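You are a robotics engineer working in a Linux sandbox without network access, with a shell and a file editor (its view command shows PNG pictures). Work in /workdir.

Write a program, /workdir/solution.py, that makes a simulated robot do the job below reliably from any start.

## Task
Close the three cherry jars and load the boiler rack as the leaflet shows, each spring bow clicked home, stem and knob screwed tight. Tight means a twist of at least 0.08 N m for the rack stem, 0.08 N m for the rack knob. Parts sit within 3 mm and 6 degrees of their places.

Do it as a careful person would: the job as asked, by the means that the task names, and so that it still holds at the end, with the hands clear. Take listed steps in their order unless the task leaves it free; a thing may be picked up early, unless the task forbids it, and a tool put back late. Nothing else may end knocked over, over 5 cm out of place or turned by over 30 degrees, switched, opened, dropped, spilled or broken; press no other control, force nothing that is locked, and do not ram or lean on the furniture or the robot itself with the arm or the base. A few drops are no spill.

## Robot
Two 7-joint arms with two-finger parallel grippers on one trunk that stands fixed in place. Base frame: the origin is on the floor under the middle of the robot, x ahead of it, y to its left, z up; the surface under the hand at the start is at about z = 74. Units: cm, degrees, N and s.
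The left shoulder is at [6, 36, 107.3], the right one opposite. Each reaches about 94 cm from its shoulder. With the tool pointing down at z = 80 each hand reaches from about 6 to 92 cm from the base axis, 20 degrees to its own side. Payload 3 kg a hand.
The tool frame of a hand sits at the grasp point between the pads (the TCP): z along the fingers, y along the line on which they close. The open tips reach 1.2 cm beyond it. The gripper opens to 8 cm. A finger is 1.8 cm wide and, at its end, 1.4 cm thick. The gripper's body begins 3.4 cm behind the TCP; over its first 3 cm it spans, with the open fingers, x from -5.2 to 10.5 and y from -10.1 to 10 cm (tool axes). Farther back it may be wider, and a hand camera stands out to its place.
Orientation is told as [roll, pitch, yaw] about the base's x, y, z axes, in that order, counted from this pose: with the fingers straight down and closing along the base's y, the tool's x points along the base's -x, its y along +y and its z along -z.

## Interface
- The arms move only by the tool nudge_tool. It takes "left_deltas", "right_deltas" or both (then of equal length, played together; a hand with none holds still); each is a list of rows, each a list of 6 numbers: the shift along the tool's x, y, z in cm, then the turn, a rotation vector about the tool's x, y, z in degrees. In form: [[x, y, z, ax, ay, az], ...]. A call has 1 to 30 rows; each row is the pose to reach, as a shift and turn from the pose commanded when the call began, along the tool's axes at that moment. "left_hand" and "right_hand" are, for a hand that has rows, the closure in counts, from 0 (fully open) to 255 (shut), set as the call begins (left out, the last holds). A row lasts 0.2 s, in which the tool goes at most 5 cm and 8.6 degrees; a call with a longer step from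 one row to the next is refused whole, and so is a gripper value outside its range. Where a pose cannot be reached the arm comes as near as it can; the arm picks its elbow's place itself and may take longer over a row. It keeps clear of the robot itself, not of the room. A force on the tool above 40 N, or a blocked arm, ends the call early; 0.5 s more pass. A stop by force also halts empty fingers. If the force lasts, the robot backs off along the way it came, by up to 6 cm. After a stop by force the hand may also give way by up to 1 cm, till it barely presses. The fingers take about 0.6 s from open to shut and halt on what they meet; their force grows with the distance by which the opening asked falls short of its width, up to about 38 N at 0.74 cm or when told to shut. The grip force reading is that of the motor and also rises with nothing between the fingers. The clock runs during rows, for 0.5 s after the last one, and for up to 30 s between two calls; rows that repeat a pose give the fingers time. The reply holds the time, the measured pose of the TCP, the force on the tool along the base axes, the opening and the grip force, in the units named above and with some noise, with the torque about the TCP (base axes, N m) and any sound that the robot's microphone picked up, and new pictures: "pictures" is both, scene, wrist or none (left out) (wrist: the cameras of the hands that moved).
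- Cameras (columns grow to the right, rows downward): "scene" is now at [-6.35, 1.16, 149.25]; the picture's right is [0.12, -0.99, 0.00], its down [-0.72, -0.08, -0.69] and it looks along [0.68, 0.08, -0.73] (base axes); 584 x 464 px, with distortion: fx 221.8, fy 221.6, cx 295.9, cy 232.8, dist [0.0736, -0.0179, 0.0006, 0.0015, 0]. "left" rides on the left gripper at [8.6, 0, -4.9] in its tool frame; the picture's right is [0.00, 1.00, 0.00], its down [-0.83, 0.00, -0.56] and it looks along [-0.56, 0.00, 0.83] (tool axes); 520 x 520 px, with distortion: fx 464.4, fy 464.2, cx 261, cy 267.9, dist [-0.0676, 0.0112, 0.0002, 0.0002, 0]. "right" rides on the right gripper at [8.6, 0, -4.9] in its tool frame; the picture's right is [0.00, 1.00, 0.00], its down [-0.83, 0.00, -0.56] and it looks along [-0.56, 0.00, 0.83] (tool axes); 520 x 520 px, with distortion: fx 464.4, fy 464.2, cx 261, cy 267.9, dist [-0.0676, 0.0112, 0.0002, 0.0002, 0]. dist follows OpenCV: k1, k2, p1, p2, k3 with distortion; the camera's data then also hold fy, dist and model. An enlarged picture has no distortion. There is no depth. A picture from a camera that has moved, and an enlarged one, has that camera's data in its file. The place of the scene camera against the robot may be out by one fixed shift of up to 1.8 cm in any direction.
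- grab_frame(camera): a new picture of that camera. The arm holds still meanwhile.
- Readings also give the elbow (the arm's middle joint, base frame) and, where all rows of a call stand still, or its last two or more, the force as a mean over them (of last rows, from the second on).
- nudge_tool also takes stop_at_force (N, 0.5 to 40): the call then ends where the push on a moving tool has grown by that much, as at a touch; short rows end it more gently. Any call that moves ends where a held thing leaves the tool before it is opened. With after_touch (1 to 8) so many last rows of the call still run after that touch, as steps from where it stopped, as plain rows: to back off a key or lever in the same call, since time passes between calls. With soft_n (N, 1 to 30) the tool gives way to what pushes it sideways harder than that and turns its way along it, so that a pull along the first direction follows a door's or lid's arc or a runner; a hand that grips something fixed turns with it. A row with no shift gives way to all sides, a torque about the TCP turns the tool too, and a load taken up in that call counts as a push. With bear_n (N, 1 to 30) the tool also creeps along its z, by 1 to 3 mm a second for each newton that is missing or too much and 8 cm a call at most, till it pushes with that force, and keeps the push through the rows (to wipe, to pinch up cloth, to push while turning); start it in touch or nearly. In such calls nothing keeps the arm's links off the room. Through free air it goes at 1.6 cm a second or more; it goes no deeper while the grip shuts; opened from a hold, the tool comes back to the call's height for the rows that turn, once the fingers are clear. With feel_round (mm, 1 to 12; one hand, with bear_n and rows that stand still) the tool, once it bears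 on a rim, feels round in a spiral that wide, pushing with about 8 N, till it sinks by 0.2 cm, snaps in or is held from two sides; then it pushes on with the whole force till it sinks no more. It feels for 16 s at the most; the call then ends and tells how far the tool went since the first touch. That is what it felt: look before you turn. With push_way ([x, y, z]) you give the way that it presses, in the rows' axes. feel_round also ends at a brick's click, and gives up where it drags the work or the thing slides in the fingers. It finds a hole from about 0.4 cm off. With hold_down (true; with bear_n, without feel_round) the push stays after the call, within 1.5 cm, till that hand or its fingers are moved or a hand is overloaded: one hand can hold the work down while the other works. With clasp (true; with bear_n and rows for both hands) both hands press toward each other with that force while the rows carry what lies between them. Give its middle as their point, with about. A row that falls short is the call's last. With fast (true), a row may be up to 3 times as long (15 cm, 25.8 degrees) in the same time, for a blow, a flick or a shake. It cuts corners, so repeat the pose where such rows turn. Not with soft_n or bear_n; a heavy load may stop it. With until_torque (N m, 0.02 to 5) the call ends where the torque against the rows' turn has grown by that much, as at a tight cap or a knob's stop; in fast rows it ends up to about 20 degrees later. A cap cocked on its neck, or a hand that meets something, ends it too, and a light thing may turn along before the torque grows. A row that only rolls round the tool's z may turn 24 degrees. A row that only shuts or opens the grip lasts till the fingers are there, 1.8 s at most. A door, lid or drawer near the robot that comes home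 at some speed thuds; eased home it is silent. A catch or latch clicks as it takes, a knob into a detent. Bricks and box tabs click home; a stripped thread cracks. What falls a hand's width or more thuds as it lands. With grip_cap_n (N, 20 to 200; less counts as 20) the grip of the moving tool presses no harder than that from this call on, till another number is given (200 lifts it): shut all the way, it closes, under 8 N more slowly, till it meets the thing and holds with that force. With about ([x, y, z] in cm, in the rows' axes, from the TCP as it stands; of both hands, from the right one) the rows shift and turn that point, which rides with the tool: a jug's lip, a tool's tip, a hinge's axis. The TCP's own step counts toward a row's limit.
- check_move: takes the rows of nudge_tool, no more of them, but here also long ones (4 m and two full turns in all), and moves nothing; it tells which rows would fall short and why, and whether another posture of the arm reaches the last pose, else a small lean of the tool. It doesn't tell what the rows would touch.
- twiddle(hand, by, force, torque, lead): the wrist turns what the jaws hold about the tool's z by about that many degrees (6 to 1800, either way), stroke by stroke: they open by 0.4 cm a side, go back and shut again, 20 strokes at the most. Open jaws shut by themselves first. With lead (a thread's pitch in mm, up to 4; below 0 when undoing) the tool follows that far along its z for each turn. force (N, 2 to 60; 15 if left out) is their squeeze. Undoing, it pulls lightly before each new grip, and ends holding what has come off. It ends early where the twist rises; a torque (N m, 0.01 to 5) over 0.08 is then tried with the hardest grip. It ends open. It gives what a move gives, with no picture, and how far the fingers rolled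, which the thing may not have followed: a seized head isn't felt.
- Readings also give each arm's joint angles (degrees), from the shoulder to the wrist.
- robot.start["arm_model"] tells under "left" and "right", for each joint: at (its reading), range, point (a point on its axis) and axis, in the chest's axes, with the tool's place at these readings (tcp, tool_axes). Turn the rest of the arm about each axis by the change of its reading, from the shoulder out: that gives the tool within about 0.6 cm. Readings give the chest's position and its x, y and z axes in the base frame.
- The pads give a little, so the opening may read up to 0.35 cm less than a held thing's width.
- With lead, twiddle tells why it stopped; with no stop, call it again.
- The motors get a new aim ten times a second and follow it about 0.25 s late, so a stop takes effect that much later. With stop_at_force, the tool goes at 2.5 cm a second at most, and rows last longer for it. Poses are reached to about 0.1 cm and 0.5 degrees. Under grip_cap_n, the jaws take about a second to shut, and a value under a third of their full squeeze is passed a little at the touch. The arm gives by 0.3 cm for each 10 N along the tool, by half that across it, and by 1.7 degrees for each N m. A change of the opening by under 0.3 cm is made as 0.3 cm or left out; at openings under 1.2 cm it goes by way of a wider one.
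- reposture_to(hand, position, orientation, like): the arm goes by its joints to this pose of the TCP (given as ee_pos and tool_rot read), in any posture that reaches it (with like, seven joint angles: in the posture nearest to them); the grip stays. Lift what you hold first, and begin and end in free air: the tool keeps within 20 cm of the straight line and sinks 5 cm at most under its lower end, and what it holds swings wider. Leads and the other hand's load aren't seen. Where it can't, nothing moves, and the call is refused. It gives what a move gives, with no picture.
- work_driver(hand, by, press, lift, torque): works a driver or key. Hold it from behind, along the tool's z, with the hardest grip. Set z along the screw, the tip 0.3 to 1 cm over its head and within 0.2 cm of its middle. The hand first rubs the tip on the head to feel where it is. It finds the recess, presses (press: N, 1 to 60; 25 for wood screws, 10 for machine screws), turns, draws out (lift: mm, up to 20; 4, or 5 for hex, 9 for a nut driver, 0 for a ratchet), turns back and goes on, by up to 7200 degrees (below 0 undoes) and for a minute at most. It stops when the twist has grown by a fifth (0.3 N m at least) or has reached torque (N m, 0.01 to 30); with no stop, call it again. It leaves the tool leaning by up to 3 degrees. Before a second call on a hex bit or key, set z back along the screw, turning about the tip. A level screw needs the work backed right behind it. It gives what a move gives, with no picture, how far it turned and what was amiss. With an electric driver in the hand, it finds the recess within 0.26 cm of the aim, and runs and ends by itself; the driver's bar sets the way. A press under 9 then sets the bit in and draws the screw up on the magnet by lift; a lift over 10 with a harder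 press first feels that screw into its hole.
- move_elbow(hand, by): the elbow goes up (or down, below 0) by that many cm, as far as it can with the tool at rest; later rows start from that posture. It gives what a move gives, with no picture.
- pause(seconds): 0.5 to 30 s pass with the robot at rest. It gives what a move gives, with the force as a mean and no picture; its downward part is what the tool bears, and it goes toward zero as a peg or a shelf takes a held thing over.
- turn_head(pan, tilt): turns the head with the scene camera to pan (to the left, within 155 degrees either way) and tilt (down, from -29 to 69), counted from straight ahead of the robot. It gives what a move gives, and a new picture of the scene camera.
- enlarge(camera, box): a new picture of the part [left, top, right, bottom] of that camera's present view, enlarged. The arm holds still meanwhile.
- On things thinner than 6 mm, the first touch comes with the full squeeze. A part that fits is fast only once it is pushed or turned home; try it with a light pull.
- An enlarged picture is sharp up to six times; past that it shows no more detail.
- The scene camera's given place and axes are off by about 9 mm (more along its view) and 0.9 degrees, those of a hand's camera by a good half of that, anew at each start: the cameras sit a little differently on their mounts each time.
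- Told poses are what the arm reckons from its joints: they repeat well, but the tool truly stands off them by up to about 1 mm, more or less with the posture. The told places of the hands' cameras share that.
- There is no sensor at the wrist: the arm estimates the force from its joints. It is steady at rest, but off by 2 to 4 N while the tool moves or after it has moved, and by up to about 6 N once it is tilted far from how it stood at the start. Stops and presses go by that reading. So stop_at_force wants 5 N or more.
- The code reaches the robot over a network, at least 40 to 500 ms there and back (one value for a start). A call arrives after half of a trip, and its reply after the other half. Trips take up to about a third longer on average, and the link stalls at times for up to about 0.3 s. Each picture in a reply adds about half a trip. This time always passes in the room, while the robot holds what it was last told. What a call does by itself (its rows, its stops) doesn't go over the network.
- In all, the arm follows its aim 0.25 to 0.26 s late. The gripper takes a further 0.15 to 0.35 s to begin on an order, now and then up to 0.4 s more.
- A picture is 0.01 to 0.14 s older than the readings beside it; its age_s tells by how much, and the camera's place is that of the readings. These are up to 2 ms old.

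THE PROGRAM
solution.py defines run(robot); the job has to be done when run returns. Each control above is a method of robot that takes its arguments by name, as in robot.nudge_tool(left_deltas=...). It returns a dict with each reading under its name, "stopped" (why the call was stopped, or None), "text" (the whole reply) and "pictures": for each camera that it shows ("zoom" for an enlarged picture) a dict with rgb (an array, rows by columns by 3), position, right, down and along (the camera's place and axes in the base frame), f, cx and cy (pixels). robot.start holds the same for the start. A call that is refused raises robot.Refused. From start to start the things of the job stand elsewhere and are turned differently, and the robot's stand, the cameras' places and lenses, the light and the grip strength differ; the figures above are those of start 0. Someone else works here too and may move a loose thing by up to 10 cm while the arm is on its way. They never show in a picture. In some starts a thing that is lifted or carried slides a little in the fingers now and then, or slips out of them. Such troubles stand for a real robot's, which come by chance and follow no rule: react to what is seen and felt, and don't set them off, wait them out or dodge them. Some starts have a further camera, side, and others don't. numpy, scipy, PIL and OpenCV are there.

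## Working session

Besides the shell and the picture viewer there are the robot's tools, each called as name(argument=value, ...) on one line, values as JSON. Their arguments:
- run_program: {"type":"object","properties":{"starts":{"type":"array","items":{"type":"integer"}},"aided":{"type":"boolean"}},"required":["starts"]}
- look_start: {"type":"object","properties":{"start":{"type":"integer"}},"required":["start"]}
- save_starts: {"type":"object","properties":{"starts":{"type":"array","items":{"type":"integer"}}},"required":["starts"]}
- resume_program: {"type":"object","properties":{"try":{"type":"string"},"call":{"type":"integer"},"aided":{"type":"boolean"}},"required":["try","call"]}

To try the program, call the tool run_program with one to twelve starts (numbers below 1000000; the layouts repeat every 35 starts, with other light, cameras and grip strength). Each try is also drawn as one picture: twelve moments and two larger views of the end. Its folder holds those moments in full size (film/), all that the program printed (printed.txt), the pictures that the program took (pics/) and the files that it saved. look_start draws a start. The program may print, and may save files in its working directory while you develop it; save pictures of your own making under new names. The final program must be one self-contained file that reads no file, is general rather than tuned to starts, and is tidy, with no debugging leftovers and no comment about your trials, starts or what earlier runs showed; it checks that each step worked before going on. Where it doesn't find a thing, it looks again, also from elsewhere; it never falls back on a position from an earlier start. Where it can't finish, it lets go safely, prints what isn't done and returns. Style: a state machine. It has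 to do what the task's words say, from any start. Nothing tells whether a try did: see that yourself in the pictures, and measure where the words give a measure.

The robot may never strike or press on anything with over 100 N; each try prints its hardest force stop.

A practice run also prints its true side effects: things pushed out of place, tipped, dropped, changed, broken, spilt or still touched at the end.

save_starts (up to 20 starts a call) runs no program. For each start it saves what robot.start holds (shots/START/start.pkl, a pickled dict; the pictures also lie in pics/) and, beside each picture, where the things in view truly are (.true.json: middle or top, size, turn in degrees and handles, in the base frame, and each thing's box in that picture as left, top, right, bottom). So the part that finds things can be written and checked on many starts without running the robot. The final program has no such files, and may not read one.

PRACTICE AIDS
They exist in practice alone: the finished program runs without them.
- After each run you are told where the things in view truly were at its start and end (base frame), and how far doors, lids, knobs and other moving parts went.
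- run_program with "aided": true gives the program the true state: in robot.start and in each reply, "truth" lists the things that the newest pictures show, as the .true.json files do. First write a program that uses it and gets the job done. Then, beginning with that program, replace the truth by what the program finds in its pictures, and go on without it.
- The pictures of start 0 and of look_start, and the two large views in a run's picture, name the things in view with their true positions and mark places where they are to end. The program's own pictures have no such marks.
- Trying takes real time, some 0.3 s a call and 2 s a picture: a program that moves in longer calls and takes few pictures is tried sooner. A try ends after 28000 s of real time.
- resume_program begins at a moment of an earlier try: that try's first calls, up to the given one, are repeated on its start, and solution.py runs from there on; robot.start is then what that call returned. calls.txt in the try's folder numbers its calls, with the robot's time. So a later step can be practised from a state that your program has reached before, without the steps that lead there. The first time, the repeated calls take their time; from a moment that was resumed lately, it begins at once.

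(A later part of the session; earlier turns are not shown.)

```bash
cd /workdir; cat dev/src/p6*; cat dev/x_dev.py dev/x_nominal.py dev/build.py dev/lg.sh
```

```text
# ------------------------------------------------------------------------------------------------
# The job
# ------------------------------------------------------------------------------------------------

WORK_AREA = np.array([(24, -65), (112, 72)])
# The last joint's roll, the distance and the tilt of the views that calibrate a hand's camera.
CALIBRATION_VIEWS = ((-120, 28, 15), (-70, 17, 0), (-25, 26, 30), (25, 17, -10), (70, 27, 0),
                     (120, 18, 15))
THREAD_PITCH, TIGHT = 1.25, 0.12  # mm and N m
MOST_SETBACKS, MOST_ROUNDS = 8, 120


class Job:
    """The state machine. Each state is a method that returns the next one."""

    def __init__(self, robot):
        self.robot = robot
        self.arms = [Arm(robot, name) for name in ("left", "right")]
        self.world = World()
        self.planner = Planner(self.world, self.arms)
        self.uncalibrated, self.reviewed = list(self.arms), []
        self.plan = self.last_seen = None
        self.setbacks = self.rounds = 0

    def run(self):
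        state = self.survey
        while state:
            try:
                state = state()
            except (Snag, self.robot.Refused) as snag:
                print(f"{state.__name__}: {snag}")
                self.setbacks += 1
                state = (self.recover if self.setbacks <= MOST_SETBACKS else
                         self.let_go if self.setbacks <= MOST_SETBACKS + 2 else None)
        self.report()

    # Helpers

    @property
    def rack(self):
        return self.world.all(RACK)[0]

    def travel(self, arm, goal, alone=True):
        if alone:
            self.park(self.planner.other(arm))
        if norm(steps_of(inv(arm.aim) @ goal) * [1, 1, 0.2, 0.3, 0.3, 0.3]) < 2:
            arm.slide(goal)
        else:
            arm.raise_elbow()
            arm.follow(self.planner.path(arm, goal))

    def park(self, arm):
        if not arm.parked():
            self.travel(arm, arm.park, alone=False)

    def look_at(self, target, distance, arms=None, **wishes):
        """A hand's view of a point, or None if no hand can get one."""
        arm, tool = self.planner.viewpoint(arms or self.arms, target, distance, **wishes)
        if arm is None:
            return None
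        self.travel(arm, tool)
        if arm.width < 7.5:
            arm.grip(8)
        return arm.look()

    def look_from_head(self):
        """The whole table from the head's camera, joined from six enlargements."""
        whole = self.robot.grab_frame(camera="scene")["pictures"]["scene"]
        lens, tiles = View.of(whole), []
        for xs, zs in (((22, 66), (0, 10)), ((62, 118), (0, 18))):
            for ys in ((-68, -20), (-22, 26), (24, 72)):
                pixels = lens.project(grid(xs, ys, TABLE_Z + np.array(zs))).clip(0, lens.size)
                box = np.hstack([pixels.min(0), pixels.max(0)]).astype(int).tolist()
                tiles.append(View.of(self.robot.enlarge(camera="scene", box=box)["pictures"]["zoom"]))
        return View.from_above(tiles, WORK_AREA[0] - [4, 10], WORK_AREA[1] + [38, 13])

    def lose(self, thing):
        self.last_seen = thing.middle()
        self.world.things.remove(thing)
        return self.search

    def lacking(self):
        return [shape for shape in (LEAFLET, RACK, *STEPS) if self.world.missing(shape)]

    def holds(self, plan):
        return plan.grip.widths[0] < plan.arm.width < plan.grip.widths[1]

    def step(self):
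        return STEPS[self.plan.part.shape] if self.plan.seat.base else SET_DOWN

    # States: finding things

    def survey(self):
        for arm in self.arms:
            if not arm.parked():
                arm.follow(np.concatenate(arm.route(arm.park, 110)))
        self.planner.table = self.look_from_head()
        self.world.discover(self.planner.table, *WORK_AREA, doubt=5)
        return self.search if self.world.missing(RACK) else self.anchor

    def anchor(self):
        """Take the head camera's offset out of the survey, by a first close look at the rack."""
        surveyed = self.rack.pose
        view = self.look_at(self.rack.middle(), 42)
        if not view or not self.world.measure(view, self.rack, [6.5, 6.5, 1.5, 0, 0, 8]):
            return self.lose(self.rack)
        shift = move(*origin(self.rack.pose - surveyed)[:2])
        self.planner.table.camera = shift @ self.planner.table.camera
        self.rack.pose = shift @ surveyed
        for thing in self.world.things:
            thing.pose, thing.doubt = thing.pose if thing is self.rack else shift @ thing.pose, 2.5
        return self.choose

    def search(self):
        """Look over the table with the hands' cameras until nothing is missing."""
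        spots = grid([40, 62, 84], [-42, -14, 14, 42], [TABLE_Z + 2])
        if self.last_seen is not None:
            spots = np.vstack([[*self.last_seen[:2], TABLE_Z + 2], spots])
            spots = spots[np.argsort(norm(spots - spots[0], axis=1))]
        for tilt, roll in ((30, None), (0, -90), (0, 90)):
            for spot in spots:
                view = self.look_at(spot, 38, tilt=tilt, roll=roll)
                if view:
                    self.world.discover(view, spot[:2] - 22, spot[:2] + 22, doubt=1.5)
                if not self.lacking():
                    return self.choose
        return self.let_go

    def calibrate(self):
        """Find how a hand's camera sits on its mount, from views all round the rack."""
        arm, views, poses = self.uncalibrated[0], [], []
        for roll, distance, tilt in CALIBRATION_VIEWS:
            view = self.look_at(self.rack.middle(), distance, [arm], tilt=tilt, roll=roll * arm.side)
            if view:
                found = fit(view, RACK, self.rack.pose, [2, 2, 2, 2, 2, 4], self.world.screens(self.rack))
                if found.support < SOUGHT[RACK].support:
                    return self.lose(self.rack)
                views.append(view)
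                poses.append(found.pose)
        if len(views) < 4:
            raise Snag(f"the {arm.name} hand can't get round the rack")
        error, pose, misfit = camera_error(views, poses)
        if misfit > 0.12:
            self.rack.pose = move(*origin(poses[-1])[:2], TABLE_Z, az=heading(poses[-1]))
            raise Snag("the views of the rack disagree")
        arm.camera_error, self.rack.pose, self.rack.doubt = arm.camera_error @ error, pose, 0.1
        self.uncalibrated.remove(arm)
        return self.choose

    def doubtful(self):
        return [thing for thing in self.world.things
                if thing.doubt > 0.2 and thing not in self.reviewed]

    def review(self):
        """Take a close look at a thing that was only seen from afar, and at its neighbours."""
        thing = min(self.doubtful(), key=lambda thing: thing.middle()[1])
        self.reviewed.append(thing)
        target = np.append(thing.middle()[:2], min(thing.middle()[2], TABLE_Z + 6))
        view = self.look_at(target, 32 + thing.shape.radius / 2)
        if view:
            self.world.refresh(view)
        if thing.doubt > 0.2 and thing.shape in STEPS:
            return self.lose(thing)
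        return self.choose

    def choose(self):
        """Decide what comes next."""
        self.rounds += 1
        if self.rounds > MOST_ROUNDS:
            return self.let_go
        if self.lacking():
            return self.search
        if self.uncalibrated:
            return self.calibrate
        if self.doubtful():
            return self.review
        for shape in STEPS:
            parts = [part for part in self.world.all(shape) if not part.done]
            if parts:
                astray = [part for part in parts if part.carrier]
                self.plan = self.planner.plan(astray or parts, self.planner.open_seats(shape))
                if np.isinf(self.plan.cost):
                    raise Snag(f"no hand can get at a {shape.name}")
                return self.locate
        return self.let_go

    # States: one part

    def locate(self):
        """Come down over the part, for as long as each look finds it where the last one did."""
        arm, part, grasp = self.plan.arm, self.plan.part, self.plan.grasp
        sway = 8 if part.shape in (STEM, THERMOMETER) else 0
        low = part.points()[:, 2].max() + 2.5 - (part.pose @ grasp)[2, 3]
        for rise in (low + 5, low, low, low):
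            before = part.pose
            self.travel(arm, move(z=rise) @ before @ grasp)
            view = arm.look()
            if not self.world.measure(view, part, [1, 1, 0.1, sway, sway, 8], share=0.2):
                arm.slide(move(z=5) @ arm.aim)
                return self.lose(part)
            if apart(before, part.pose) > 0.8:
                return self.choose
            if rise == low and apart(before, part.pose) < 0.15:
                return self.grasp
        raise Snag(f"the {part.shape.name} doesn't keep still")

    def close_on(self, plan, way):
        """Go to the grasp from back along `way`, and take the part."""
        arm, goal = plan.arm, plan.part.pose @ plan.grasp
        if abs(arm.width - plan.grip.opening) > 0.15:
            arm.grip(plan.grip.opening)
        arm.slide(move(*way * dot(origin(arm.aim - goal), way)) @ goal)
        arm.slide(goal, pace=0.5, stop_at_force=8)
        if norm(origin(arm.pose - goal)) > 0.35:
            raise Snag(f"the fingers met something on the way to the {plan.part.shape.name}")
        arm.grip(0)
        if not self.holds(plan):
            arm.grip(plan.grip.opening)
            raise Snag(f"the fingers didn't get the {plan.part.shape.name}")
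        plan.part.carrier, plan.part.local = arm, inv(plan.grasp)

    def grasp(self):
        self.close_on(self.plan, UP)
        self.plan.arm.slide(move(z=5) @ self.plan.arm.aim, pace=1)
        return self.hand_over if self.plan.then else self.carry

    def hand_over(self):
        giver, bow, taking = self.plan.arm, self.plan.part, self.plan.then
        self.travel(giver, self.planner.meeting(self.plan) @ self.plan.grasp)
        taking.arm.grip(taking.grip.opening)
        self.travel(taking.arm, bow.pose @ taking.grasp @ move(z=-16), alone=False)
        for back in (9, 4):
            taking.arm.slide(bow.pose @ taking.grasp @ move(z=-back))
            if not self.holds(self.plan):
                raise Snag("the bow slipped out")
            view = taking.arm.look()
            view.screens += giver.fingers()
            if not self.world.measure(view, bow, [0.8, 0.4, 0.8, 3, 12, 3], giver.pose):
                raise Snag("the bow isn't where the other hand should hold it")
        self.close_on(taking, -(bow.pose @ taking.grasp)[:3, 2])
        self.plan = taking
        giver.grip(8)
        giver.slide(giver.aim @ move(z=-10))
        return self.carry

    def carry(self):
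        """Bring the part over its seat, and line the two up by sight."""
        self.plan = self.plan._replace(seat=self.planner.best_spin(self.plan))
        arm, part, seat = self.plan.arm, self.plan.part, self.plan.seat
        low = self.step().entry + 0.8
        high = max(low + 3, TABLE_Z + 13 - seat.pose[2, 3] if part.shape is STEM else 0)
        self.travel(arm, move(z=high) @ seat.pose @ inv(part.local))
        for _ in range(4):
            self.line_up(arm.look())
            settled = apart(part.pose, seat.pose) < 0.15 and (part.pose - seat.pose)[2, 3] < low + 1
            self.bring(part.pose[2, 3] - seat.pose[2, 3])
            if settled:
                break
            self.bring(low, pace=0.5, stop_at_force=8)
        return self.insert

    def line_up(self, view):
        """Measure both the part in the fingers and what it goes on."""
        arm, part, base = self.plan.arm, self.plan.part, self.plan.seat.base
        if not self.holds(self.plan):
            raise Snag(f"the {part.shape.name} slipped out")
        if sight(view, part.shape, part.pose).share > 0.15:
            if not any(self.world.measure(view, part, np.multiply([1, 0.2, 1, 3, 12, 3], scale),
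                                          arm.pose, share=0.1) for scale in (0.5, 1.5)):
                raise Snag(f"the {part.shape.name} isn't seen in the fingers")
        if base:
            if not self.world.measure(view, self.rack, [0.6, 0.6, 0, 0, 0, 2], share=0.05):
                raise Snag("the rack isn't where it was")
            if base is not self.rack:
                self.world.measure(view, base, [0.2, 0.2, 0, 0, 0, 0], share=0.1)

    def bring(self, rise, **options):
        """Move the held part to so far above its seat."""
        arm, part = self.plan.arm, self.plan.part
        return arm.slide(move(z=rise) @ self.plan.seat.pose @ inv(part.local), **options)

    def insert(self):
        arm, part, seat, step = self.plan.arm, self.plan.part, self.plan.seat, self.step()
        for _ in range(2):
            depth = 0.2 + 0.03 * step.push if step.push else -0.03
            self.bring(-depth, pace=0.25, stop_at_force=max(step.push, 6))
            if part.shape is BOW and seat.base:
                home = "snap" in arm.reply.get("heard", "")
            else:
                home = (part.pose - seat.pose)[2, 3] < step.thread + 0.28
            if home:
                return self.release
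        raise Snag(f"the {part.shape.name} didn't go home")

    def release(self):
        arm, part, seat = self.plan.arm, self.plan.part, self.plan.seat
        part.attach(seat.base)
        if self.step().thread and lean(arm.pose) < 2 and apart(arm.pose, part.pose) < 0.2:
            return self.tighten
        arm.grip(self.plan.grip.release)
        arm.slide(move(z=part.points()[:, 2].max() + 2.5 - arm.aim[2, 3]) @ arm.aim, pace=1)
        return self.regrip if self.step().thread else self.check

    def regrip(self):
        """Take a part that sits on its thread straight from above."""
        arm, part, grip = self.plan.arm, self.plan.part, self.plan.grip
        part.pose = move(z=(part.pose - self.plan.seat.pose)[2, 3]) @ self.plan.seat.pose
        tools = part.pose @ grip.poses[:, 0]
        costs = self.world.effort(arm, tools, grip.opening, part, part.pose)
        costs += np.abs(arm.posture(tools).roll - arm.roll + arm.mid_roll) / 150
        self.plan = self.plan._replace(grasp=grip.poses[costs.argmin(), 0])
        self.travel(arm, move(z=6) @ tools[costs.argmin()])
        self.close_on(self.plan, UP)
        part.attach(self.plan.seat.base)
        return self.tighten

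    def tighten(self):
        arm, part = self.plan.arm, self.plan.part
        tight = any("torque" in arm.twiddle(by=720, lead=THREAD_PITCH, torque=TIGHT) for _ in range(6))
        arm.grip(self.plan.grip.opening)
        part.pose = self.plan.seat.pose
        arm.slide(move(z=5) @ arm.aim, pace=1)
        if not tight:
            raise Snag(f"the {part.shape.name} doesn't get tight")
        return self.check

    def check(self):
        """Look whether the part sits in its place."""
        arm, part, seat = self.plan.arm, self.plan.part, self.plan.seat
        arm.slide(move(z=4) @ arm.aim)
        view = arm.look()
        part.pose = seat.pose
        if not seat.base:
            part.doubt = 0.1
            return self.choose if self.world.measure(view, part, [1, 1, 0, 0, 0, 20]) else self.lose(part)
        self.world.measure(view, self.rack, [0.4, 0.4, 0, 0, 0, 2], share=0.05)
        if not self.world.measure(view, part, [0.5, 0.5, 0.5, 5, 5, 8], share=0.2):
            return self.lose(part)
        off = steps_of(inv(seat.pose) @ part.pose)
        if norm(off[:3]) > 0.28 or norm(off[3:]) > 5:
            raise Snag(f"the {part.shape.name} doesn't sit right")
        level = next(local for local in STEPS[part.shape].places if apart(local, seat.local) < 1)
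        part.local = level @ move(*(inv(level) @ part.local)[:2, 3])
        part.done, self.setbacks = True, 0
        return self.choose

    # States: when something goes wrong, and at the end

    def recover(self):
        """Draw back, then go on with the part in hand, or start on a part afresh."""
        plan = self.plan
        for arm in self.arms:
            if not arm.parked() and not self.world.held_by(arm):
                arm.grip(min(arm.width + 2, 8) if arm.width > 0.5 else 3)
                arm.slide(arm.aim @ move(z=-7) if lean(arm.aim) > 35 else move(z=7) @ arm.aim, pace=1)
        if not plan or plan.part.carrier is not plan.arm or plan.part not in self.world.things:
            return self.choose
        plan.arm.slide(move(z=5) @ plan.arm.aim, pace=1)
        if not self.holds(plan):
            return self.lose(plan.part)
        return self.hand_over if plan.then else self.carry

    def let_go(self):
        """Put down what is in hand, and take both hands clear."""
        for arm in self.arms:
            self.park(arm)
        return None

    def report(self):
        left = [(shape, SOUGHT[shape].count - sum(part.done for part in self.world.all(shape)))
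                for shape in STEPS]
        undone = ", ".join(f"{count} x {shape.name}" for shape, count in left if count)
        print(f"Not in place: {undone}." if undone else "The jars are closed and the rack is loaded.")


def run(robot):
    Job(robot).run()
# ---- development wrapper (never part of the final program) ----
import pickle,traceback,time,sys
np.set_printoptions(precision=2,suppress=True,linewidth=200)
_log=open('log.txt','w')
def log(*a): print(*a,file=_log,flush=True)
NAMES={'boiler rack':RACK,'cherry jar':JAR,'rubber ring':RING,'glass lid':LID,'spring bow':BOW,'rack stem':STEM,'rack knob':KNOB,'boiler thermometer':THERMOMETER}
class Spy:
    def __init__(s,r): s.r=r; s.start=r.start; s.Refused=r.Refused; s.n=0; s.truth=None; s.t=0; s.pic=None
    def __getattr__(s,k):
        def f(**a):
            rep=getattr(s.r,k)(**a); s.n+=1; s.t=rep.get('t',s.t)
            if 'truth' in rep and k=='enlarge': s.truth=rep['truth']; s.pic=rep['pictures']['zoom']; s.picn=s.n
            ex={q:v for q,v in rep.items() if q in('heard','fingers rolled','strokes') or 'out of reach' in q}
            if rep.get('stopped') or ex:
                h=a.get('hand') or ('left' if 'left_deltas' in a else 'right')
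                log(f'   [{s.n}] {k} {h} p={rep[h+"_ee_pos"]} F={rep[h+"_ft_force"]} w={rep[h+"_width"]} q={rep[h+"_joint angles"] if any("reach" in q for q in ex) else ""}',(rep['stopped'] or '')[:90],ex or '')
            return rep
        return f
SPY=None; JOB=None; FITS=[]
def truth_off(shape,pose):
    T=[t for t in SPY.truth or [] if NAMES.get(t['name']) is shape]
    if not T: return ''
    c=place(pose,{RACK:[0,0,2.35],RING:[.5,0,.1],BOW:[0,0,-.93]}.get(shape,(shape.low+shape.high)*[0,0,.5]))[0]
    t=min(T,key=lambda t:norm(c-t['centre'])); dy=heading(pose)-t['yaw']-(30 if shape is RACK else 0)
    if shape is BOW: dy=wrap(2*dy)/2
    return f"err={c-t['centre']}"+(f" dyaw={wrap(dy):.1f}" if shape.period else '')+f" tilt={lean(pose):.1f}/{t['tilt']}"
_measure=World.measure
def measure(self,view,thing,spans,pivot=None,share=.3,**k):
    global fit
    got=[]; f0=fit; before=thing.pose
    def spy(*a,**k): got.append(f0(*a,**k)); return got[-1]
    fit=spy
    try: ok=_measure(self,view,thing,spans,pivot,share,**k)
    finally: fit=f0
    f=next((g for g in got if norm(g.pose-thing.pose)<1e-6),got[0]); held=isinstance(thing.carrier,Arm)
    FITS.append(dict(n=SPY.picn,state=JOB.now,shape=thing.shape.name,guess=before,spans=spans,pivot=pivot,pose=f.pose,support=f.support,ok=ok,camera=view.camera,held=held,
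        screens=[(s.name,p) for s,p in self.screens(thing)],fingers=[p for s,p in view.screens],truth=SPY.truth))
    log(f"   [{SPY.picn}] {'held ' if held else ''}{thing.shape.name} {'ok' if ok else 'FAIL'} sup={f.support:.2f}{'/'.join(['']+['%.2f'%g.support for g in got if g is not f])}{'W' if len(got)>1 and f is got[0] else ''} sh={f.share:.2f} moved={origin(f.pose-before)} {truth_off(thing.shape,f.pose)}")
    return ok
World.measure=measure
_ce=camera_error
def camera_error(views,poses):
    r=_ce(views,poses); log('   calib',steps_of(r[0]),'misfit %.3f'%r[2],truth_off(RACK,r[1])); FITS.append(dict(calib=[(v.n,p) for v,p in zip(views,poses)],error=r[0])); return r
_re=Arm.raise_elbow
def raise_elbow(self):
    g=lambda:(self.posture(self.pose).elbow-self.reply[self.name+'_elbow'],self.posture(self.pose).roll+self.mid_roll-self.roll); a=g(); n=SPY.n; p=self.pose; _re(self)
    if SPY.n>n: log(f'   [{SPY.n}] elbow {self.name} off {a[0]} roll {a[1]:.0f} -> {g()[0]} {g()[1]:.0f} moved {steps_of(inv(p)@self.pose)}')
Arm.raise_elbow=raise_elbow
_look=Arm.look
def look(self):
    v=_look(self); v.n=SPY.picn; return v
Arm.look=look
def _wrap(name):
    f=getattr(Job,name)
    def g(self):
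        self.now=name; t=time.process_time(); log(f'[{SPY.n}] t={SPY.t} {name}')
        r=f(self)
        if name=='choose' and r==self.locate:
            p=self.plan; log(f'   PLAN {p.part.shape.name} at {origin(p.part.pose)} {p.arm.name} cost={p.cost:.1f} tilt={lean(p.part.pose@p.grasp):.0f} roll={p.arm.posture(p.part.pose@p.grasp).roll:.0f}', 'handover' if p.then else '' if p.seat.base else 'DETOUR')
        if name in('survey','search'): log('   missing',[s.name for s in SOUGHT if self.world.missing(s)])
        return r
    g.__name__=name; setattr(Job,name,g)
for _n in 'survey anchor search calibrate review choose locate grasp hand_over carry insert release regrip tighten check recover let_go inspect unscrew put_back'.split():
    if hasattr(Job,_n): _wrap(_n)
_print=print
def print(*a,**k):
    if 'file' not in k: _print('!!',*a,file=_log,flush=True)
    _print(*a,**k)
def run(robot):
    global SPY,JOB
    SPY=Spy(robot); JOB=Job(SPY)
    try: JOB.run()
    except Exception: log(traceback.format_exc()); print('CRASH',traceback.format_exc()[-300:])
    log('cpu',time.process_time()); pickle.dump(FITS,open('fits.pkl','wb'))
# data gathering: in-hand fits are logged but not applied
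_m2=World.measure
def measure2(self,view,thing,*a,**k):
    before=thing.pose; ok=_m2(self,view,thing,*a,**k)
    if isinstance(thing.carrier,Arm): thing.pose=before; return True
    return ok
World.measure=measure2
"""python3 dev/build.py [extra files...] -> solution.py"""
import sys,glob
parts=sorted(glob.glob('/workdir/dev/src/p*.py'))
src=''.join(open(p).read() for p in parts)
for e in sys.argv[1:]: src+='\n\n'+open(e).read()
open('/workdir/solution.py','w').write(src)
compile(src,'solution.py','exec')
print(len(src.splitlines()),'lines')
#!/bin/bash
# compact view of a log
sed -E 's/(left|right) hand out of reach, approached as far as the arm can/SHORT/; s/stopped in row ([0-9]+) \((left|right) hand\): the force on the tool changed by as much as was asked.*/TOUCH r\1/; s/nudge_tool //; s/ q= / /; s/ +/ /g; s/\[ /[/g; s/ \]/]/g; s/moved=/mv/; s/0\.([0-9])/.\1/g' "$@" | cut -c1-210
```

```bash
cd /workdir; python3 dev/build.py dev/x_dev.py
```

```text
1671 lines
```

run_program(starts=[1,2,3,4,5,6], aided=true)

```text
start 1: the program ran to its end; ended at 4269 s after 2223 calls; force stops 0; side effects: none; picture: runs/030_start1/film.png
truly, at the start (base frame, cm): boiler rack middle [61.4, 6.9, 76.3], turned 97.0 degrees; cherry jar middle [55.4, 39.1, 78.1], turned 10.0 degrees; rubber ring middle [50.2, -10.2, 76.5], turned 158.0 degrees; glass lid middle [58.5, -13.6, 77.0], turned -112.0 degrees; cherry jar middle [63.3, 27.9, 78.1], turned -168.0 degrees; rubber ring middle [47.0, -18.0, 76.5], turned 158.0 degrees; glass lid middle [55.2, -21.4, 77.0], turned -112.0 degrees; cherry jar middle [81.9, 28.8, 78.1], turned -8.0 degrees; rubber ring middle [43.8, -25.9, 76.5], turned 158.0 degrees; glass lid middle [52.0, -29.3, 77.0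], turned -112.0 degrees; boiler thermometer middle [74.0, 37.0, 84.2], turned -90.0 degrees; spring bow middle [81.9, -2.0, 74.6], turned 121.0 degrees; spring bow middle [53.3, -39.9, 74.6], turned 33.0 degrees; spring bow middle [86.4, -19.5, 74.6], turned -137.0 degrees; rack stem middle [74.0, 23.0, 83.1], turned -90.0 degrees; rack knob middle [74.0, 30.0, 78.1], turned -90.0 degrees
truly, at the end (base frame, cm): boiler rack middle [61.4, 6.9, 76.3], turned 97.0 degrees; cherry jar middle [64.8, 2.2, 79.3], turned -80.0 degrees; rubber ring middle [55.2, 5.9, 82.7], turned -173.0 degrees; glass lid middle [55.7, 6.0, 83.4], turned -136.0 degrees; cherry jar middle [63.7, 11.9, 79.3], turned 11.0 degrees; rubber ring middle [63.8, 12.3, 82.7], turned 66.0 degrees; glass lid middle [63.6, 11.8, 83.4], turned -121.0 degrees; cherry jar middle [55.8, 6.1, 79.3], turned 37.0 degrees; rubber ring middle [65.1, 1.9, 82.7], turned -53.0 degrees; glass lid middle [64.9, 2.2, 83.4], turned 44.0 degrees; boiler thermometer middle [74.0, 37.0, 84.2], turned -90.0 degrees; spring bow middle [55.8, 6.1, 83.3], turned 97.0 degrees; spring bow middle [37.3, 5.5, 74.6], turned 135.0 degrees; spring bow middle [86.4, -19.5, 74.6], turned -137.0 degrees; rack stem middle [74.0, 23.0, 83.1], turned -90.0 degrees; rack knob middle [74.0, 30.0, 78.1], turned -90.0 degrees
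Not in place: 2 x bow, 1 x stem, 1 x knob, 1 x thermometer.

start 2: the program ran to its end; ended at 4042 s after 2218 calls; force stops 0; side effects: none; picture: runs/030_start2/film.png
truly, at the start (base frame, cm): boiler rack middle [55.5, 5.4, 76.3], turned 171.0 degrees; cherry jar middle [59.7, 30.5, 78.1], turned 168.0 degrees; rubber ring middle [48.1, -16.6, 76.5], turned -152.0 degrees; cherry jar middle [67.6, 24.4, 78.1], turned 91.0 degrees; rubber ring middle [52.1, -24.0, 76.5], turned -152.0 degrees; glass lid middle [59.9, -19.8, 77.0], turned -62.0 degrees; cherry jar middle [38.7, 19.6, 78.1], turned 110.0 degrees; rubber ring middle [56.1, -31.5, 76.5], turned -152.0 degrees; glass lid middle [64.0, -27.3, 77.0], turned -62.0 degrees; boiler thermometer middle [76.4, 25.2, 84.2], turned -92.0 degrees; spring bow middle [78.5, -1.8, 74.6], turned -144.0 degrees; spring bow middle [92.9, -32.9, 74.6], turned 8.0 degrees; spring bow middle [69.9, -43.0, 74.6], turned -141.0 degrees; rack stem middle [76.0, 11.2, 83.1], turned -92.0 degrees; rack knob middle [76.2, 18.2, 78.1], turned -92.0 degrees; lid holder middle [56.2, -21.8, 75.4], turned -62.0 degrees
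truly, at the end (base frame, cm): boiler rack middle [55.5, 5.4, 76.3], turned 171.0 degrees; cherry jar middle [54.7, -0.2, 79.3], turned -52.0 degrees; rubber ring middle [54.7, -0.7, 82.7], turned -100.0 degrees; cherry jar middle [60.8, 7.3, 79.3], turned 119.0 degrees; rubber ring middle [61.3, 7.4, 82.7], turned 20.0 degrees; cherry jar middle [51.2, 9.1, 79.3], turned -72.0 degrees; rubber ring middle [50.8, 9.3, 82.7], turned 140.0 degrees; boiler thermometer middle [76.4, 25.2, 84.2], turned -92.0 degrees; spring bow middle [37.3, -5.3, 74.6], turned 45.0 degrees; spring bow middle [92.9, -32.9, 74.6], turned 8.0 degrees; spring bow middle [54.7, -0.2, 83.3], turned 171.0 degrees; rack stem middle [76.0, 11.2, 83.1], turned -92.0 degrees; rack knob middle [76.2, 18.2, 78.1], turned -92.0 degrees
Not in place: 2 x bow, 1 x stem, 1 x knob, 1 x thermometer.

start 3: the program ran to its end; ended at 720 s after 314 calls; force stops 0; side effects: none; picture: runs/030_start3/film.png
truly, at the start (base frame, cm): boiler rack middle [56.4, 13.5, 76.3], turned -99.0 degrees; cherry jar middle [31.4, 19.0, 78.1], turned -170.0 degrees; rubber ring middle [45.3, -2.9, 76.5], turned 178.0 degrees; glass lid middle [54.2, -3.1, 77.0], turned -92.0 degrees; cherry jar middle [46.0, 37.2, 78.1], turned -82.0 degrees; rubber ring middle [45.1, -11.4, 76.5], turned 178.0 degrees; glass lid middle [54.0, -11.6, 77.0], turned -92.0 degrees; cherry jar middle [45.1, 52.5, 78.1], turned -90.0 degrees; rubber ring middle [44.8, -19.9, 76.5], turned 178.0 degrees; glass lid middle [53.7, -20.1, 77.0], turned -92.0 degrees; boiler thermometer middle [54.8, 43.4, 84.2], turned -77.0 degrees; spring bow middle [72.0, 16.6, 74.6], turned 115.0 degrees; spring bow middle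 [65.2, -26.0, 74.6], turned 59.0 degrees; spring bow middle [77.7, -13.0, 74.6], turned 141.0 degrees; rack stem middle [58.0, 29.8, 83.1], turned -77.0 degrees; rack knob middle [56.4, 36.6, 78.1], turned -77.0 degrees
truly, at the end (base frame, cm): boiler rack middle [56.4, 13.5, 76.3], turned -99.0 degrees; cherry jar middle [53.0, 9.2, 79.3], turned 68.0 degrees; rubber ring middle [54.3, 19.1, 82.7], turned 111.0 degrees; glass lid middle [53.0, 9.3, 83.4], turned -160.0 degrees; cherry jar middle [62.1, 12.7, 79.3], turned -68.0 degrees; rubber ring middle [52.7, 8.9, 82.7], turned -128.0 degrees; glass lid middle [62.1, 12.8, 83.4], turned 132.0 degrees; cherry jar middle [54.4, 18.6, 79.3], turned -55.0 degrees; rubber ring middle [62.6, 12.6, 82.7], turned -9.0 degrees; glass lid middle [54.3, 18.7, 83.4], turned 57.0 degrees; boiler thermometer middle [54.8, 43.4, 84.2], turned -77.0 degrees; spring bow middle [72.0, 16.6, 74.6], turned 115.0 degrees; spring bow middle [62.1, 12.7, 83.3], turned 81.0 degrees; spring bow middle [77.7, -13.0, 74.6], turned 141.0 degrees; rack stem middle [58.0, 29.8, 83.1], turned -77.0 degrees; rack knob middle [56.4, 36.6, 78.1], turned -77.0 degrees
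choose: no hand can get at a bow
choose: no hand can get at a bow
choose: no hand can get at a bow
choose: no hand can get at a bow
choose: no hand can get at a bow
choose: no hand can get at a bow
choose: no hand can get at a bow
recover: the left arm fell short
recover: the left arm fell short
Not in place: 2 x bow, 1 x stem, 1 x knob, 1 x thermometer.

start 4: the program ran to its end; ended at 1088 s after 443 calls; force stops 0; side effects: none; picture: runs/030_start4/film.png
truly, at the start (base frame, cm): boiler rack middle [64.5, -3.9, 76.3], turned -18.0 degrees; cherry jar middle [41.0, 16.9, 78.1], turned 133.0 degrees; rubber ring middle [45.3, -26.5, 76.5], turned 172.0 degrees; glass lid middle [54.1, -27.8, 77.0], turned -98.0 degrees; cherry jar middle [77.1, 32.0, 78.1], turned -29.0 degrees; rubber ring middle [44.1, -34.9, 76.5], turned 172.0 degrees; glass lid middle [52.9, -36.2, 77.0], turned -98.0 degrees; cherry jar middle [76.9, 16.3, 78.1], turned 51.0 degrees; rubber ring middle [42.9, -43.4, 76.5], turned 172.0 degrees; glass lid middle [51.7, -44.6, 77.0], turned -98.0 degrees; boiler thermometer middle [60.6, 29.9, 84.2], turned -106.0 degrees; spring bow middle [75.5, -26.5, 74.6], turned 103.0 degrees; spring bow middle [66.9, -43.4, 74.6], turned -158.0 degrees; spring bow middle [68.8, -18.6, 74.6], turned 178.0 degrees; rack stem middle [56.6, 16.4, 83.1], turned -106.0 degrees; rack knob middle [58.6, 23.1, 78.1], turned -106.0 degrees
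truly, at the end (base frame, cm): boiler rack middle [64.5, -3.9, 76.3], turned -18.0 degrees; cherry jar middle [68.4, -8.0, 79.3], turned -80.0 degrees; rubber ring middle [58.7, -5.1, 82.7], turned -168.0 degrees; glass lid middle [59.2, -5.1, 83.4], turned -145.0 degrees; cherry jar middle [59.2, -5.1, 79.3], turned 164.0 degrees; rubber ring middle [66.6, 1.9, 82.7], turned 72.0 degrees; glass lid middle [68.4, -8.0, 83.4], turned 12.0 degrees; cherry jar middle [66.4, 1.4, 79.3], turned -64.0 degrees; rubber ring middle [68.7, -8.3, 82.7], turned -48.0 degrees; glass lid middle [66.5, 1.4, 83.4], turned 34.0 degrees; boiler thermometer middle [60.6, 29.9, 84.2], turned -106.0 degrees; spring bow middle [75.5, -26.5, 74.6], turned 103.0 degrees; spring bow middle [59.2, -5.1, 83.3], turned -79.0 degrees; spring bow middle [68.8, -18.6, 74.6], turned 178.0 degrees; rack stem middle [56.6, 16.4, 83.1], turned -106.0 degrees; rack knob middle [58.6, 23.1, 78.1], turned -106.0 degrees
insert: the ring didn't go home
insert: the ring didn't go home
insert: the ring didn't go home
insert: the ring didn't go home
insert: the ring didn't go home
insert: the ring didn't go home
insert: the ring didn't go home
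choose: no hand can get at a bow
choose: no hand can get at a bow
choose: no hand can get at a bow
choose: no hand can get at a bow
recover: the right arm fell short
recover: the right arm fell short
recover: the right arm fell short
recover: the right arm fell short
recover: the right arm fell short
Not in place: 2 x bow, 1 x stem, 1 x knob, 1 x thermometer.

start 5: the program ran to its end; ended at 1656 s after 717 calls; force stops 0; side effects: none; picture: runs/030_start5/film.png
truly, at the start (base frame, cm): boiler rack middle [64.9, 14.2, 76.3], turned -164.0 degrees; cherry jar middle [80.7, 48.6, 78.1], turned 94.0 degrees; rubber ring middle [50.2, -8.4, 76.5], turned -171.0 degrees; glass lid middle [59.0, -7.1, 77.0], turned -81.0 degrees; cherry jar middle [53.1, 40.9, 78.1], turned 176.0 degrees; rubber ring middle [51.5, -16.8, 76.5], turned -171.0 degrees; glass lid middle [60.3, -15.5, 77.0], turned -81.0 degrees; cherry jar middle [45.9, 13.6, 78.1], turned -156.0 degrees; rubber ring middle [52.8, -25.2, 76.5], turned -171.0 degrees; glass lid middle [61.6, -23.9, 77.0], turned -81.0 degrees; boiler thermometer middle [66.9, 50.0, 84.2], turned -78.0 degrees; spring bow middle [80.7, -3.2, 74.6], turned -97.0 degrees; spring bow middle [78.8, -21.1, 74.6], turned 10.0 degrees; spring bow middle [86.7, -12.9, 74.6], turned 24.0 degrees; rack stem middle [69.8, 36.3, 83.1], turned -78.0 degrees; rack knob middle [68.3, 43.2, 78.1], turned -78.0 degrees
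truly, at the end (base frame, cm): boiler rack middle [64.9, 14.2, 76.3], turned -164.0 degrees; cherry jar middle [69.0, 18.3, 79.3], turned 139.0 degrees; rubber ring middle [59.2, 15.7, 82.7], turned 166.0 degrees; glass lid middle [59.9, 14.5, 83.6], turned 129.0 degrees; cherry jar middle [66.6, 8.9, 79.3], turned 124.0 degrees; rubber ring middle [69.3, 18.7, 82.7], turned 46.0 degrees; glass lid middle [60.3, -15.5, 77.0], turned -81.0 degrees; cherry jar middle [59.6, 15.6, 79.3], turned 100.0 degrees; rubber ring middle [66.7, 8.4, 82.7], turned -74.0 degrees; glass lid middle [61.6, -23.9, 77.0], turned -81.0 degrees; boiler thermometer middle [66.9, 50.0, 84.2], turned -78.0 degrees; spring bow middle [80.7, -3.2, 74.6], turned -97.0 degrees; spring bow middle [78.8, -21.1, 74.6], turned 10.0 degrees; spring bow middle [86.7, -12.9, 74.6], turned 24.0 degrees; rack stem middle [69.8, 36.3, 83.1], turned -78.0 degrees; rack knob middle [68.3, 43.2, 78.1], turned -78.0 degrees
carry: stopped in row 11 (left hand): the held thing left the tool; the commanded pose is now the measured one
Not in place: 3 x lid, 3 x bow, 1 x stem, 1 x knob, 1 x thermometer.

start 6: the program ran to its end; ended at 1341 s after 483 calls; force stops 0; side effects: none; picture: runs/030_start6/film.png
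truly, at the start (base frame, cm): boiler rack middle [53.3, 22.2, 76.3], turned -62.0 degrees; cherry jar middle [74.5, 8.4, 78.1], turned -170.0 degrees; rubber ring middle [58.8, -3.5, 76.5], turned 180.0 degrees; glass lid middle [67.7, -3.5, 77.0], turned -90.0 degrees; cherry jar middle [63.3, 43.3, 78.1], turned -137.0 degrees; rubber ring middle [58.8, -12.0, 76.5], turned 180.0 degrees; glass lid middle [67.7, -12.0, 77.0], turned -90.0 degrees; cherry jar middle [73.7, 18.6, 78.1], turned 108.0 degrees; rubber ring middle [58.8, -20.5, 76.5], turned 180.0 degrees; glass lid middle [67.7, -20.5, 77.0], turned -90.0 degrees; boiler thermometer middle [76.5, 50.0, 84.2], turned -91.0 degrees; spring bow middle [81.7, -22.0, 74.6], turned 119.0 degrees; spring bow middle [50.1, 2.4, 74.6], turned 74.0 degrees; spring bow middle [65.8, -28.5, 74.6], turned -147.0 degrees; rack stem middle [76.3, 36.0, 83.1], turned -91.0 degrees; rack knob middle [76.4, 43.0, 78.1], turned -91.0 degrees
truly, at the end (base frame, cm): boiler rack middle [53.2, 22.2, 76.3], turned -62.0 degrees; cherry jar middle [53.2, 16.6, 79.3], turned -165.0 degrees; rubber ring middle [58.7, 25.1, 82.7], turned 29.0 degrees; glass lid middle [58.2, 24.9, 83.4], turned 161.0 degrees; cherry jar middle [58.2, 24.9, 79.3], turned -101.0 degrees; rubber ring middle [53.1, 16.0, 82.7], turned -92.0 degrees; glass lid middle [48.7, 25.2, 83.4], turned -69.0 degrees; cherry jar middle [48.6, 25.2, 79.3], turned -154.0 degrees; rubber ring middle [48.1, 25.4, 82.7], turned 149.0 degrees; glass lid middle [53.1, 16.6, 83.4], turned -150.0 degrees; boiler thermometer middle [59.4, 18.4, 83.4], turned 94.0 degrees; spring bow middle [53.2, 16.6, 83.3], turned 177.0 degrees; spring bow middle [48.6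, 25.2, 83.3], turned -122.0 degrees; spring bow middle [58.2, 24.9, 83.3], turned 118.0 degrees; rack stem middle [53.2, 22.2, 82.9], turned -147.0 degrees; rack knob middle [53.2, 22.2, 90.9], turned 7.0 degrees
insert: the thermometer didn't go home
The jars are closed and the rack is loaded.
```

```bash
cd /workdir; for d in runs/03*; do echo $d; grep -c . $d/log.txt; grep '!!' $d/log.txt | cut -c1-150 | head -14; done
```

```text
runs/030_start1
1667
!! Not in place: 2 x bow, 1 x stem, 1 x knob, 1 x thermometer.
runs/030_start2
1655
!! Not in place: 2 x bow, 1 x stem, 1 x knob, 1 x thermometer.
runs/030_start3
262
!! choose: no hand can get at a bow
!! choose: no hand can get at a bow
!! choose: no hand can get at a bow
!! choose: no hand can get at a bow
!! choose: no hand can get at a bow
!! choose: no hand can get at a bow
!! choose: no hand can get at a bow
!! recover: the left arm fell short
!! recover: the left arm fell short
!! Not in place: 2 x bow, 1 x stem, 1 x knob, 1 x thermometer.
runs/030_start4
377
!! insert: the ring didn't go home
!! insert: the ring didn't go home
!! insert: the ring didn't go home
!! insert: the ring didn't go home
!! insert: the ring didn't go home
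!! insert: the ring didn't go home
!! insert: the ring didn't go home
!! choose: no hand can get at a bow
!! choose: no hand can get at a bow
!! choose: no hand can get at a bow
!! choose: no hand can get at a bow
!! recover: the right arm fell short
!! recover: the right arm fell short
!! recover: the right arm fell short
runs/030_start5
650
!! carry: stopped in row 11 (left hand): the held thing left the tool; the commanded pose is now the measured one
!! Not in place: 3 x lid, 3 x bow, 1 x stem, 1 x knob, 1 x thermometer.
runs/030_start6
373
!! insert: the thermometer didn't go home
!! The jars are closed and the rack is loaded.
```

```bash
cd /workdir; dev/lg.sh runs/030_start1/log.txt | sed -n '215,330p'; tail -1 runs/030_start*/log.txt
```

```text
[254] t=602.3 release
[256] t=606.1 check
 [258] rack ok sup=.68/.68 sh=.44 mv[-0. -.02 0.] err=[-.01 -.16 .05] dyaw=-.2 tilt=.0/0
 [258] lid ok sup=.63/.73 sh=1.00 mv[.05 .03 .02] err=[-.08 -.06 .07] tilt=.6/0
[258] t=607.6 choose
 PLAN bow at [82.67 -1.73 74.6] right cost=3.0 tilt=12 roll=-37 handover
[258] t=607.6 locate
 [261] elbow right off [11.46 9.81 3.39] roll 22 -> [3.79 2.58 .29] 7 moved [-.05 .05 .03 -.1 -.1 -0.]
 [263] bow ok sup=.81/.81 sh=1.00 mv[.05 .05 -0.] err=[.02 -.16 -0.] dyaw=-.3 tilt=9.0/90
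 [265] bow ok sup=.80/.80 sh=1.00 mv[.01 .03 -.03] err=[.03 -.13 -.03] dyaw=-.3 tilt=9.0/90
[265] t=627.4 grasp
[269] t=636.3 hand_over
 [275] held bow ok sup=.65/.67 sh=.99 mv[.09 .06 .18] err=[.02 -.04 .09] dyaw=.1 tilt=5.5/51
 [277] held bow ok sup=.64/.65 sh=.99 mv[-.03 .05 .04] err=[0. .01 .13] dyaw=.4 tilt=5.9/51
[282] t=665.8 carry
 [283] elbow right off [-7.58 24.76 13.28] roll 50 -> [-1.02 5.24 1.15] 5 moved [-.03 .04 .03 .08 -0. .06]
 [286] move_elbow left p=[4.04, -5.65, 97.57] F=[.7, -.1, -.6] w=6.73 q=[14.7, -8.1, -92.0, 139.9, 91.2, 24.4, -126.2] {'SHORT': 'row 1'}
 [286] elbow left off [-13.78 -14.31 9.29] roll -34 -> [-2.11 -3.82 2.38] -5 moved [0. -.1 .04 .04 -.1 -.13]
 [288] held bow ok sup=.68/.68 sh=.91 mv[.05 .07 .03] err=[.01 -.13 .16] dyaw=-.1 tilt=.5/1
 [288] rack ok sup=.57/.57 sh=.46 mv[.04 -.02 0.] err=[.04 -.17 .05] dyaw=-.1 tilt=.0/0
 [288] jar ok sup=.44/.42 sh=.72 mv[-.03 0. 0.] err=[-.08 -.18 0.] tilt=.0/0
 [291] held bow ok sup=.72/.72 sh=.91 mv[.01 0. .01] err=[.03 -.11 .22] dyaw=-.1 tilt=.3/0
 [291] rack ok sup=.50/.50 sh=.46 mv[-.01 .04 0.] err=[.03 -.14 .05] dyaw=-.2 tilt=.0/0
 [291] jar ok sup=.40/.40 sh=.76 mv[-.02 -.03 0.] err=[-.1 -.17 0.] tilt=.0/0
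[292] t=691.2 insert
 [293] left p=[55.83, 6.03, 84.49] F=[.5, 6.5, 22.0] w=6.72 {'heard': 'snap'}
[293] t=697.3 release
[295] t=702.1 check
 [297] rack ok sup=.56/.56 sh=.45 mv[.03 0. 0.] err=[.06 -.13 .05] dyaw=-.1 tilt=.0/0
 [297] bow ok sup=.59/.64 sh=.97 mv[-.03 .03 .09] err=[-.09 -.15 -.01] dyaw=-.1 tilt=.4/0
[297] t=703.6 choose
 PLAN bow at [53.81 -4.77 74.6] right cost=8.7 tilt=15 roll=-75 DETOUR
[297] t=703.6 locate
 [298] move_elbow left p=[55.65, 5.91, 9.95] F=[1.5, 1.1, -.8] w=7.82 q=[161.2, -28.4, -128.0, 119.0, -3.8, 46.8, -121.2] {'SHORT': 'row 1'}
 [298] elbow left off [-9.47 -15.29 6.81] roll -32 -> [-5.74 -9.11 2.3] -21 moved [.06 -.08 -.05 .1 -.16 0.]
 [302] move_elbow right p=[28.34, -71.56, 114.37] F=[1.0, .5, .0] w=7.99 q=[-163.1, 53.5, 125.2, 13.0, -4.9, 88.5, 36.1] {'SHORT': 'row 1'}
 [302] elbow right off [17.83 22.95 14.68] roll 44 -> [16.52 17.93 9.57] 36 moved [.01 .13 -.02 .1 0. -.1]
 [304] bow ok sup=.74/.74 sh=1.00 mv[-.02 .02 .01] err=[-.01 -.08 .01] dyaw=.3 tilt=9.0/90
 [306] bow ok sup=.72/.71 sh=1.00 mv[.03 .04 .01] err=[.02 -.04 .02] dyaw=.1 tilt=9.0/90
[306] t=729.7 grasp
[310] t=739.0 carry
 [311] elbow right off [5.22 22.05 9.4] roll 48 -> [.7 5.27 .66] 12 moved [-.01 .05 -.03 -0. -.1 -0.]
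 [313] held bow ok sup=.76/.77 sh=.68 mv[-.04 -.08 .05] err=[-.01 -.07 .02] dyaw=.4 tilt=9.0/90
 [316] held bow ok sup=.76/.76 sh=.68 mv[0. -0. -0.] err=[.02 -.07 .01] dyaw=.1 tilt=9.0/90
[317] t=754.4 insert
 [318] right p=[36.63, 4.67, 75.55] F=[-.8, 1.1, 2.5] w=6.72 TOUCH r7
[318] t=756.7 release
[320] t=76.2 check
 [322] bow ok sup=.79/.79 sh=1.00 mv[-.07 -.09 -0.] err=[-.03 -.15 -0.] dyaw=.1 tilt=9.0/90
[322] t=761.7 choose
 PLAN bow at [37.93 5.91 74.6] right cost=8.5 tilt=15 roll=-50 DETOUR
[322] t=761.7 locate
 [324] bow ok sup=.76/.76 sh=1.00 mv[0. .01 0.] err=[-.03 -.14 0.] dyaw=.1 tilt=9.0/90
 [326] bow ok sup=.77/.77 sh=1.00 mv[0. .02 -.01] err=[-.02 -.12 -0.] dyaw=.1 tilt=9.0/90
[326] t=769.3 grasp
[330] t=778.9 carry
 [332] held bow ok sup=.76/.76 sh=.61 mv[.05 -.01 .09] err=[-.06 -.13 -0.] dyaw=.2 tilt=89.7/90
 [335] held bow ok sup=.77/.77 sh=.61 mv[.01 0. -0.] err=[-.03 -.04 -.03] dyaw=.3 tilt=89.8/91
[336] t=787.9 insert
 [337] right p=[36.59, 4.65, 75.52] F=[.8, -.7, 1.5] w=6.76 TOUCH r7
[337] t=79.1 release
[339] t=793.8 check
 [341] bow ok sup=.77/.77 sh=1.00 mv[-.05 -.02 -0.] err=[-.01 -.08 -0.] dyaw=-.2 tilt=9.0/90
[341] t=795.4 choose
 PLAN bow at [37.95 5.98 74.6] right cost=8.5 tilt=15 roll=-50 DETOUR
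[341] t=795.4 locate
 [343] bow ok sup=.77/.78 sh=1.00 mv[-.01 -.02 -.01] err=[-.02 -.1 -.01] dyaw=-.1 tilt=9.0/90
 [345] bow ok sup=.76/.76 sh=1.00 mv[.04 .01 -.01] err=[.02 -.09 -.02] dyaw=-.2 tilt=9.0/90
[345] t=803.0 grasp
[349] t=812.5 carry
 [351] held bow ok sup=.76/.76 sh=.62 mv[.06 -.02 .07] err=[-.04 -.1 0.] dyaw=-.3 tilt=89.8/90
 [354] held bow ok sup=.78/.78 sh=.61 mv[0. -0. -0.] err=[.01 -.07 .02] dyaw=-.1 tilt=89.8/91
[355] t=821.2 insert
 [356] right p=[36.58, 4.67, 75.52] F=[-.6, -.9, 1.5] w=6.76 TOUCH r7
[356] t=823.6 release
[358] t=827.3 check
 [360] bow ok sup=.79/.79 sh=1.00 mv[-.04 .03 0.] err=[.01 -.13 0.] dyaw=.4 tilt=9.0/90
[360] t=828.8 choose
 PLAN bow at [37.96 6.03 74.6] right cost=8.5 tilt=15 roll=-50 DETOUR
[360] t=828.8 locate
 [362] bow ok sup=.79/.79 sh=1.00 mv[0. -.03 -0.] err=[.01 -.17 -0.] dyaw=.4 tilt=9.0/90
 [364] bow ok sup=.77/.77 sh=1.00 mv[0. 0. -.02] err=[.01 -.17 -.02] dyaw=.4 tilt=9.0/90
[364] t=836.8 grasp
[368] t=846.2 carry
 [370] held bow ok sup=.78/.78 sh=.61 mv[.09 .04 .08] err=[-.03 -.13 -.01] dyaw=.2 tilt=89.6/90
 [373] held bow ok sup=.79/.79 sh=.60 mv[0. 0. 0.] err=[.01 -.04 .04] dyaw=.3 tilt=89.9/90
[374] t=855.2 insert
 [375] right p=[36.6, 4.59, 75.53] F=[.0, -.8, 1.5] w=6.76 TOUCH r8
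[375] t=857.6 release
[377] t=861.1 check
 [379] bow ok sup=.79/.79 sh=1.00 mv[0. -.06 -0.] err=[-.06 -.12 -0.] dyaw=.1 tilt=9.0/90
[379] t=862.6 choose
 PLAN bow at [38. 5.94 74.6] right cost=8.5 tilt=15 roll=-50 DETOUR
[379] t=862.6 locate
 [381] bow ok sup=.79/.79 sh=1.00 mv[.01 .01 0.] err=[-.05 -.11 0.] dyaw=.0 tilt=9.0/90
 [383] bow ok sup=.77/.77 sh=1.00 mv[.02 -.01 0.] err=[-.03 -.12 0.] dyaw=.0 tilt=9.0/90
[383] t=87.3 grasp
[387] t=879.4 carry
 [389] held bow ok sup=.78/.78 sh=.62 mv[.07 -0. .04] err=[-.02 -.09 .01] dyaw=-.1 tilt=89.9/90
 [392] held bow ok sup=.78/.78 sh=.63 mv[.01 -0. -0.] err=[-.04 -.09 .05] dyaw=-.1 tilt=89.7/91
[393] t=888.4 insert
 [394] right p=[36.6, 4.62, 75.58] F=[1.0, -.6, .7] w=6.76 TOUCH r7
[394] t=89.7 release
[396] t=894.2 check
 [398] bow ok sup=.77/.76 sh=1.00 mv[-.03 -.07 -0.] err=[-.09 -.13 -0.] dyaw=.2 tilt=9.0/90
[398] t=895.7 choose
 PLAN bow at [37.97 5.93 74.6] right cost=8.5 tilt=15 roll=-50 DETOUR
[398] t=895.7 locate
 [400] bow ok sup=.75/.75 sh=1.00 mv[-.01 .01 0.] err=[-.1 -.11 0.] dyaw=.1 tilt=9.0/90
 [402] bow ok sup=.77/.77 sh=1.00 mv[.01 .01 0.] err=[-.08 -.1 0.] dyaw=.1 tilt=9.0/90
[402] t=904.1 grasp
[406] t=913.5 carry
 [408] held bow ok sup=.78/.77 sh=.63 mv[.07 0. .01] err=[-.01 -.13 -.02] dyaw=-.1 tilt=89.6/90
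 [411] held bow ok sup=.80/.79 sh=.62 mv[.01 0. -.01] err=[-.06 -.04 .01] dyaw=.4 tilt=89.8/91
[412] t=922.6 insert
 [413] right p=[36.56, 4.69, 75.61] F=[-.1, .6, .9] w=6.76 TOUCH r6tail: option used in invalid context -- 1
```

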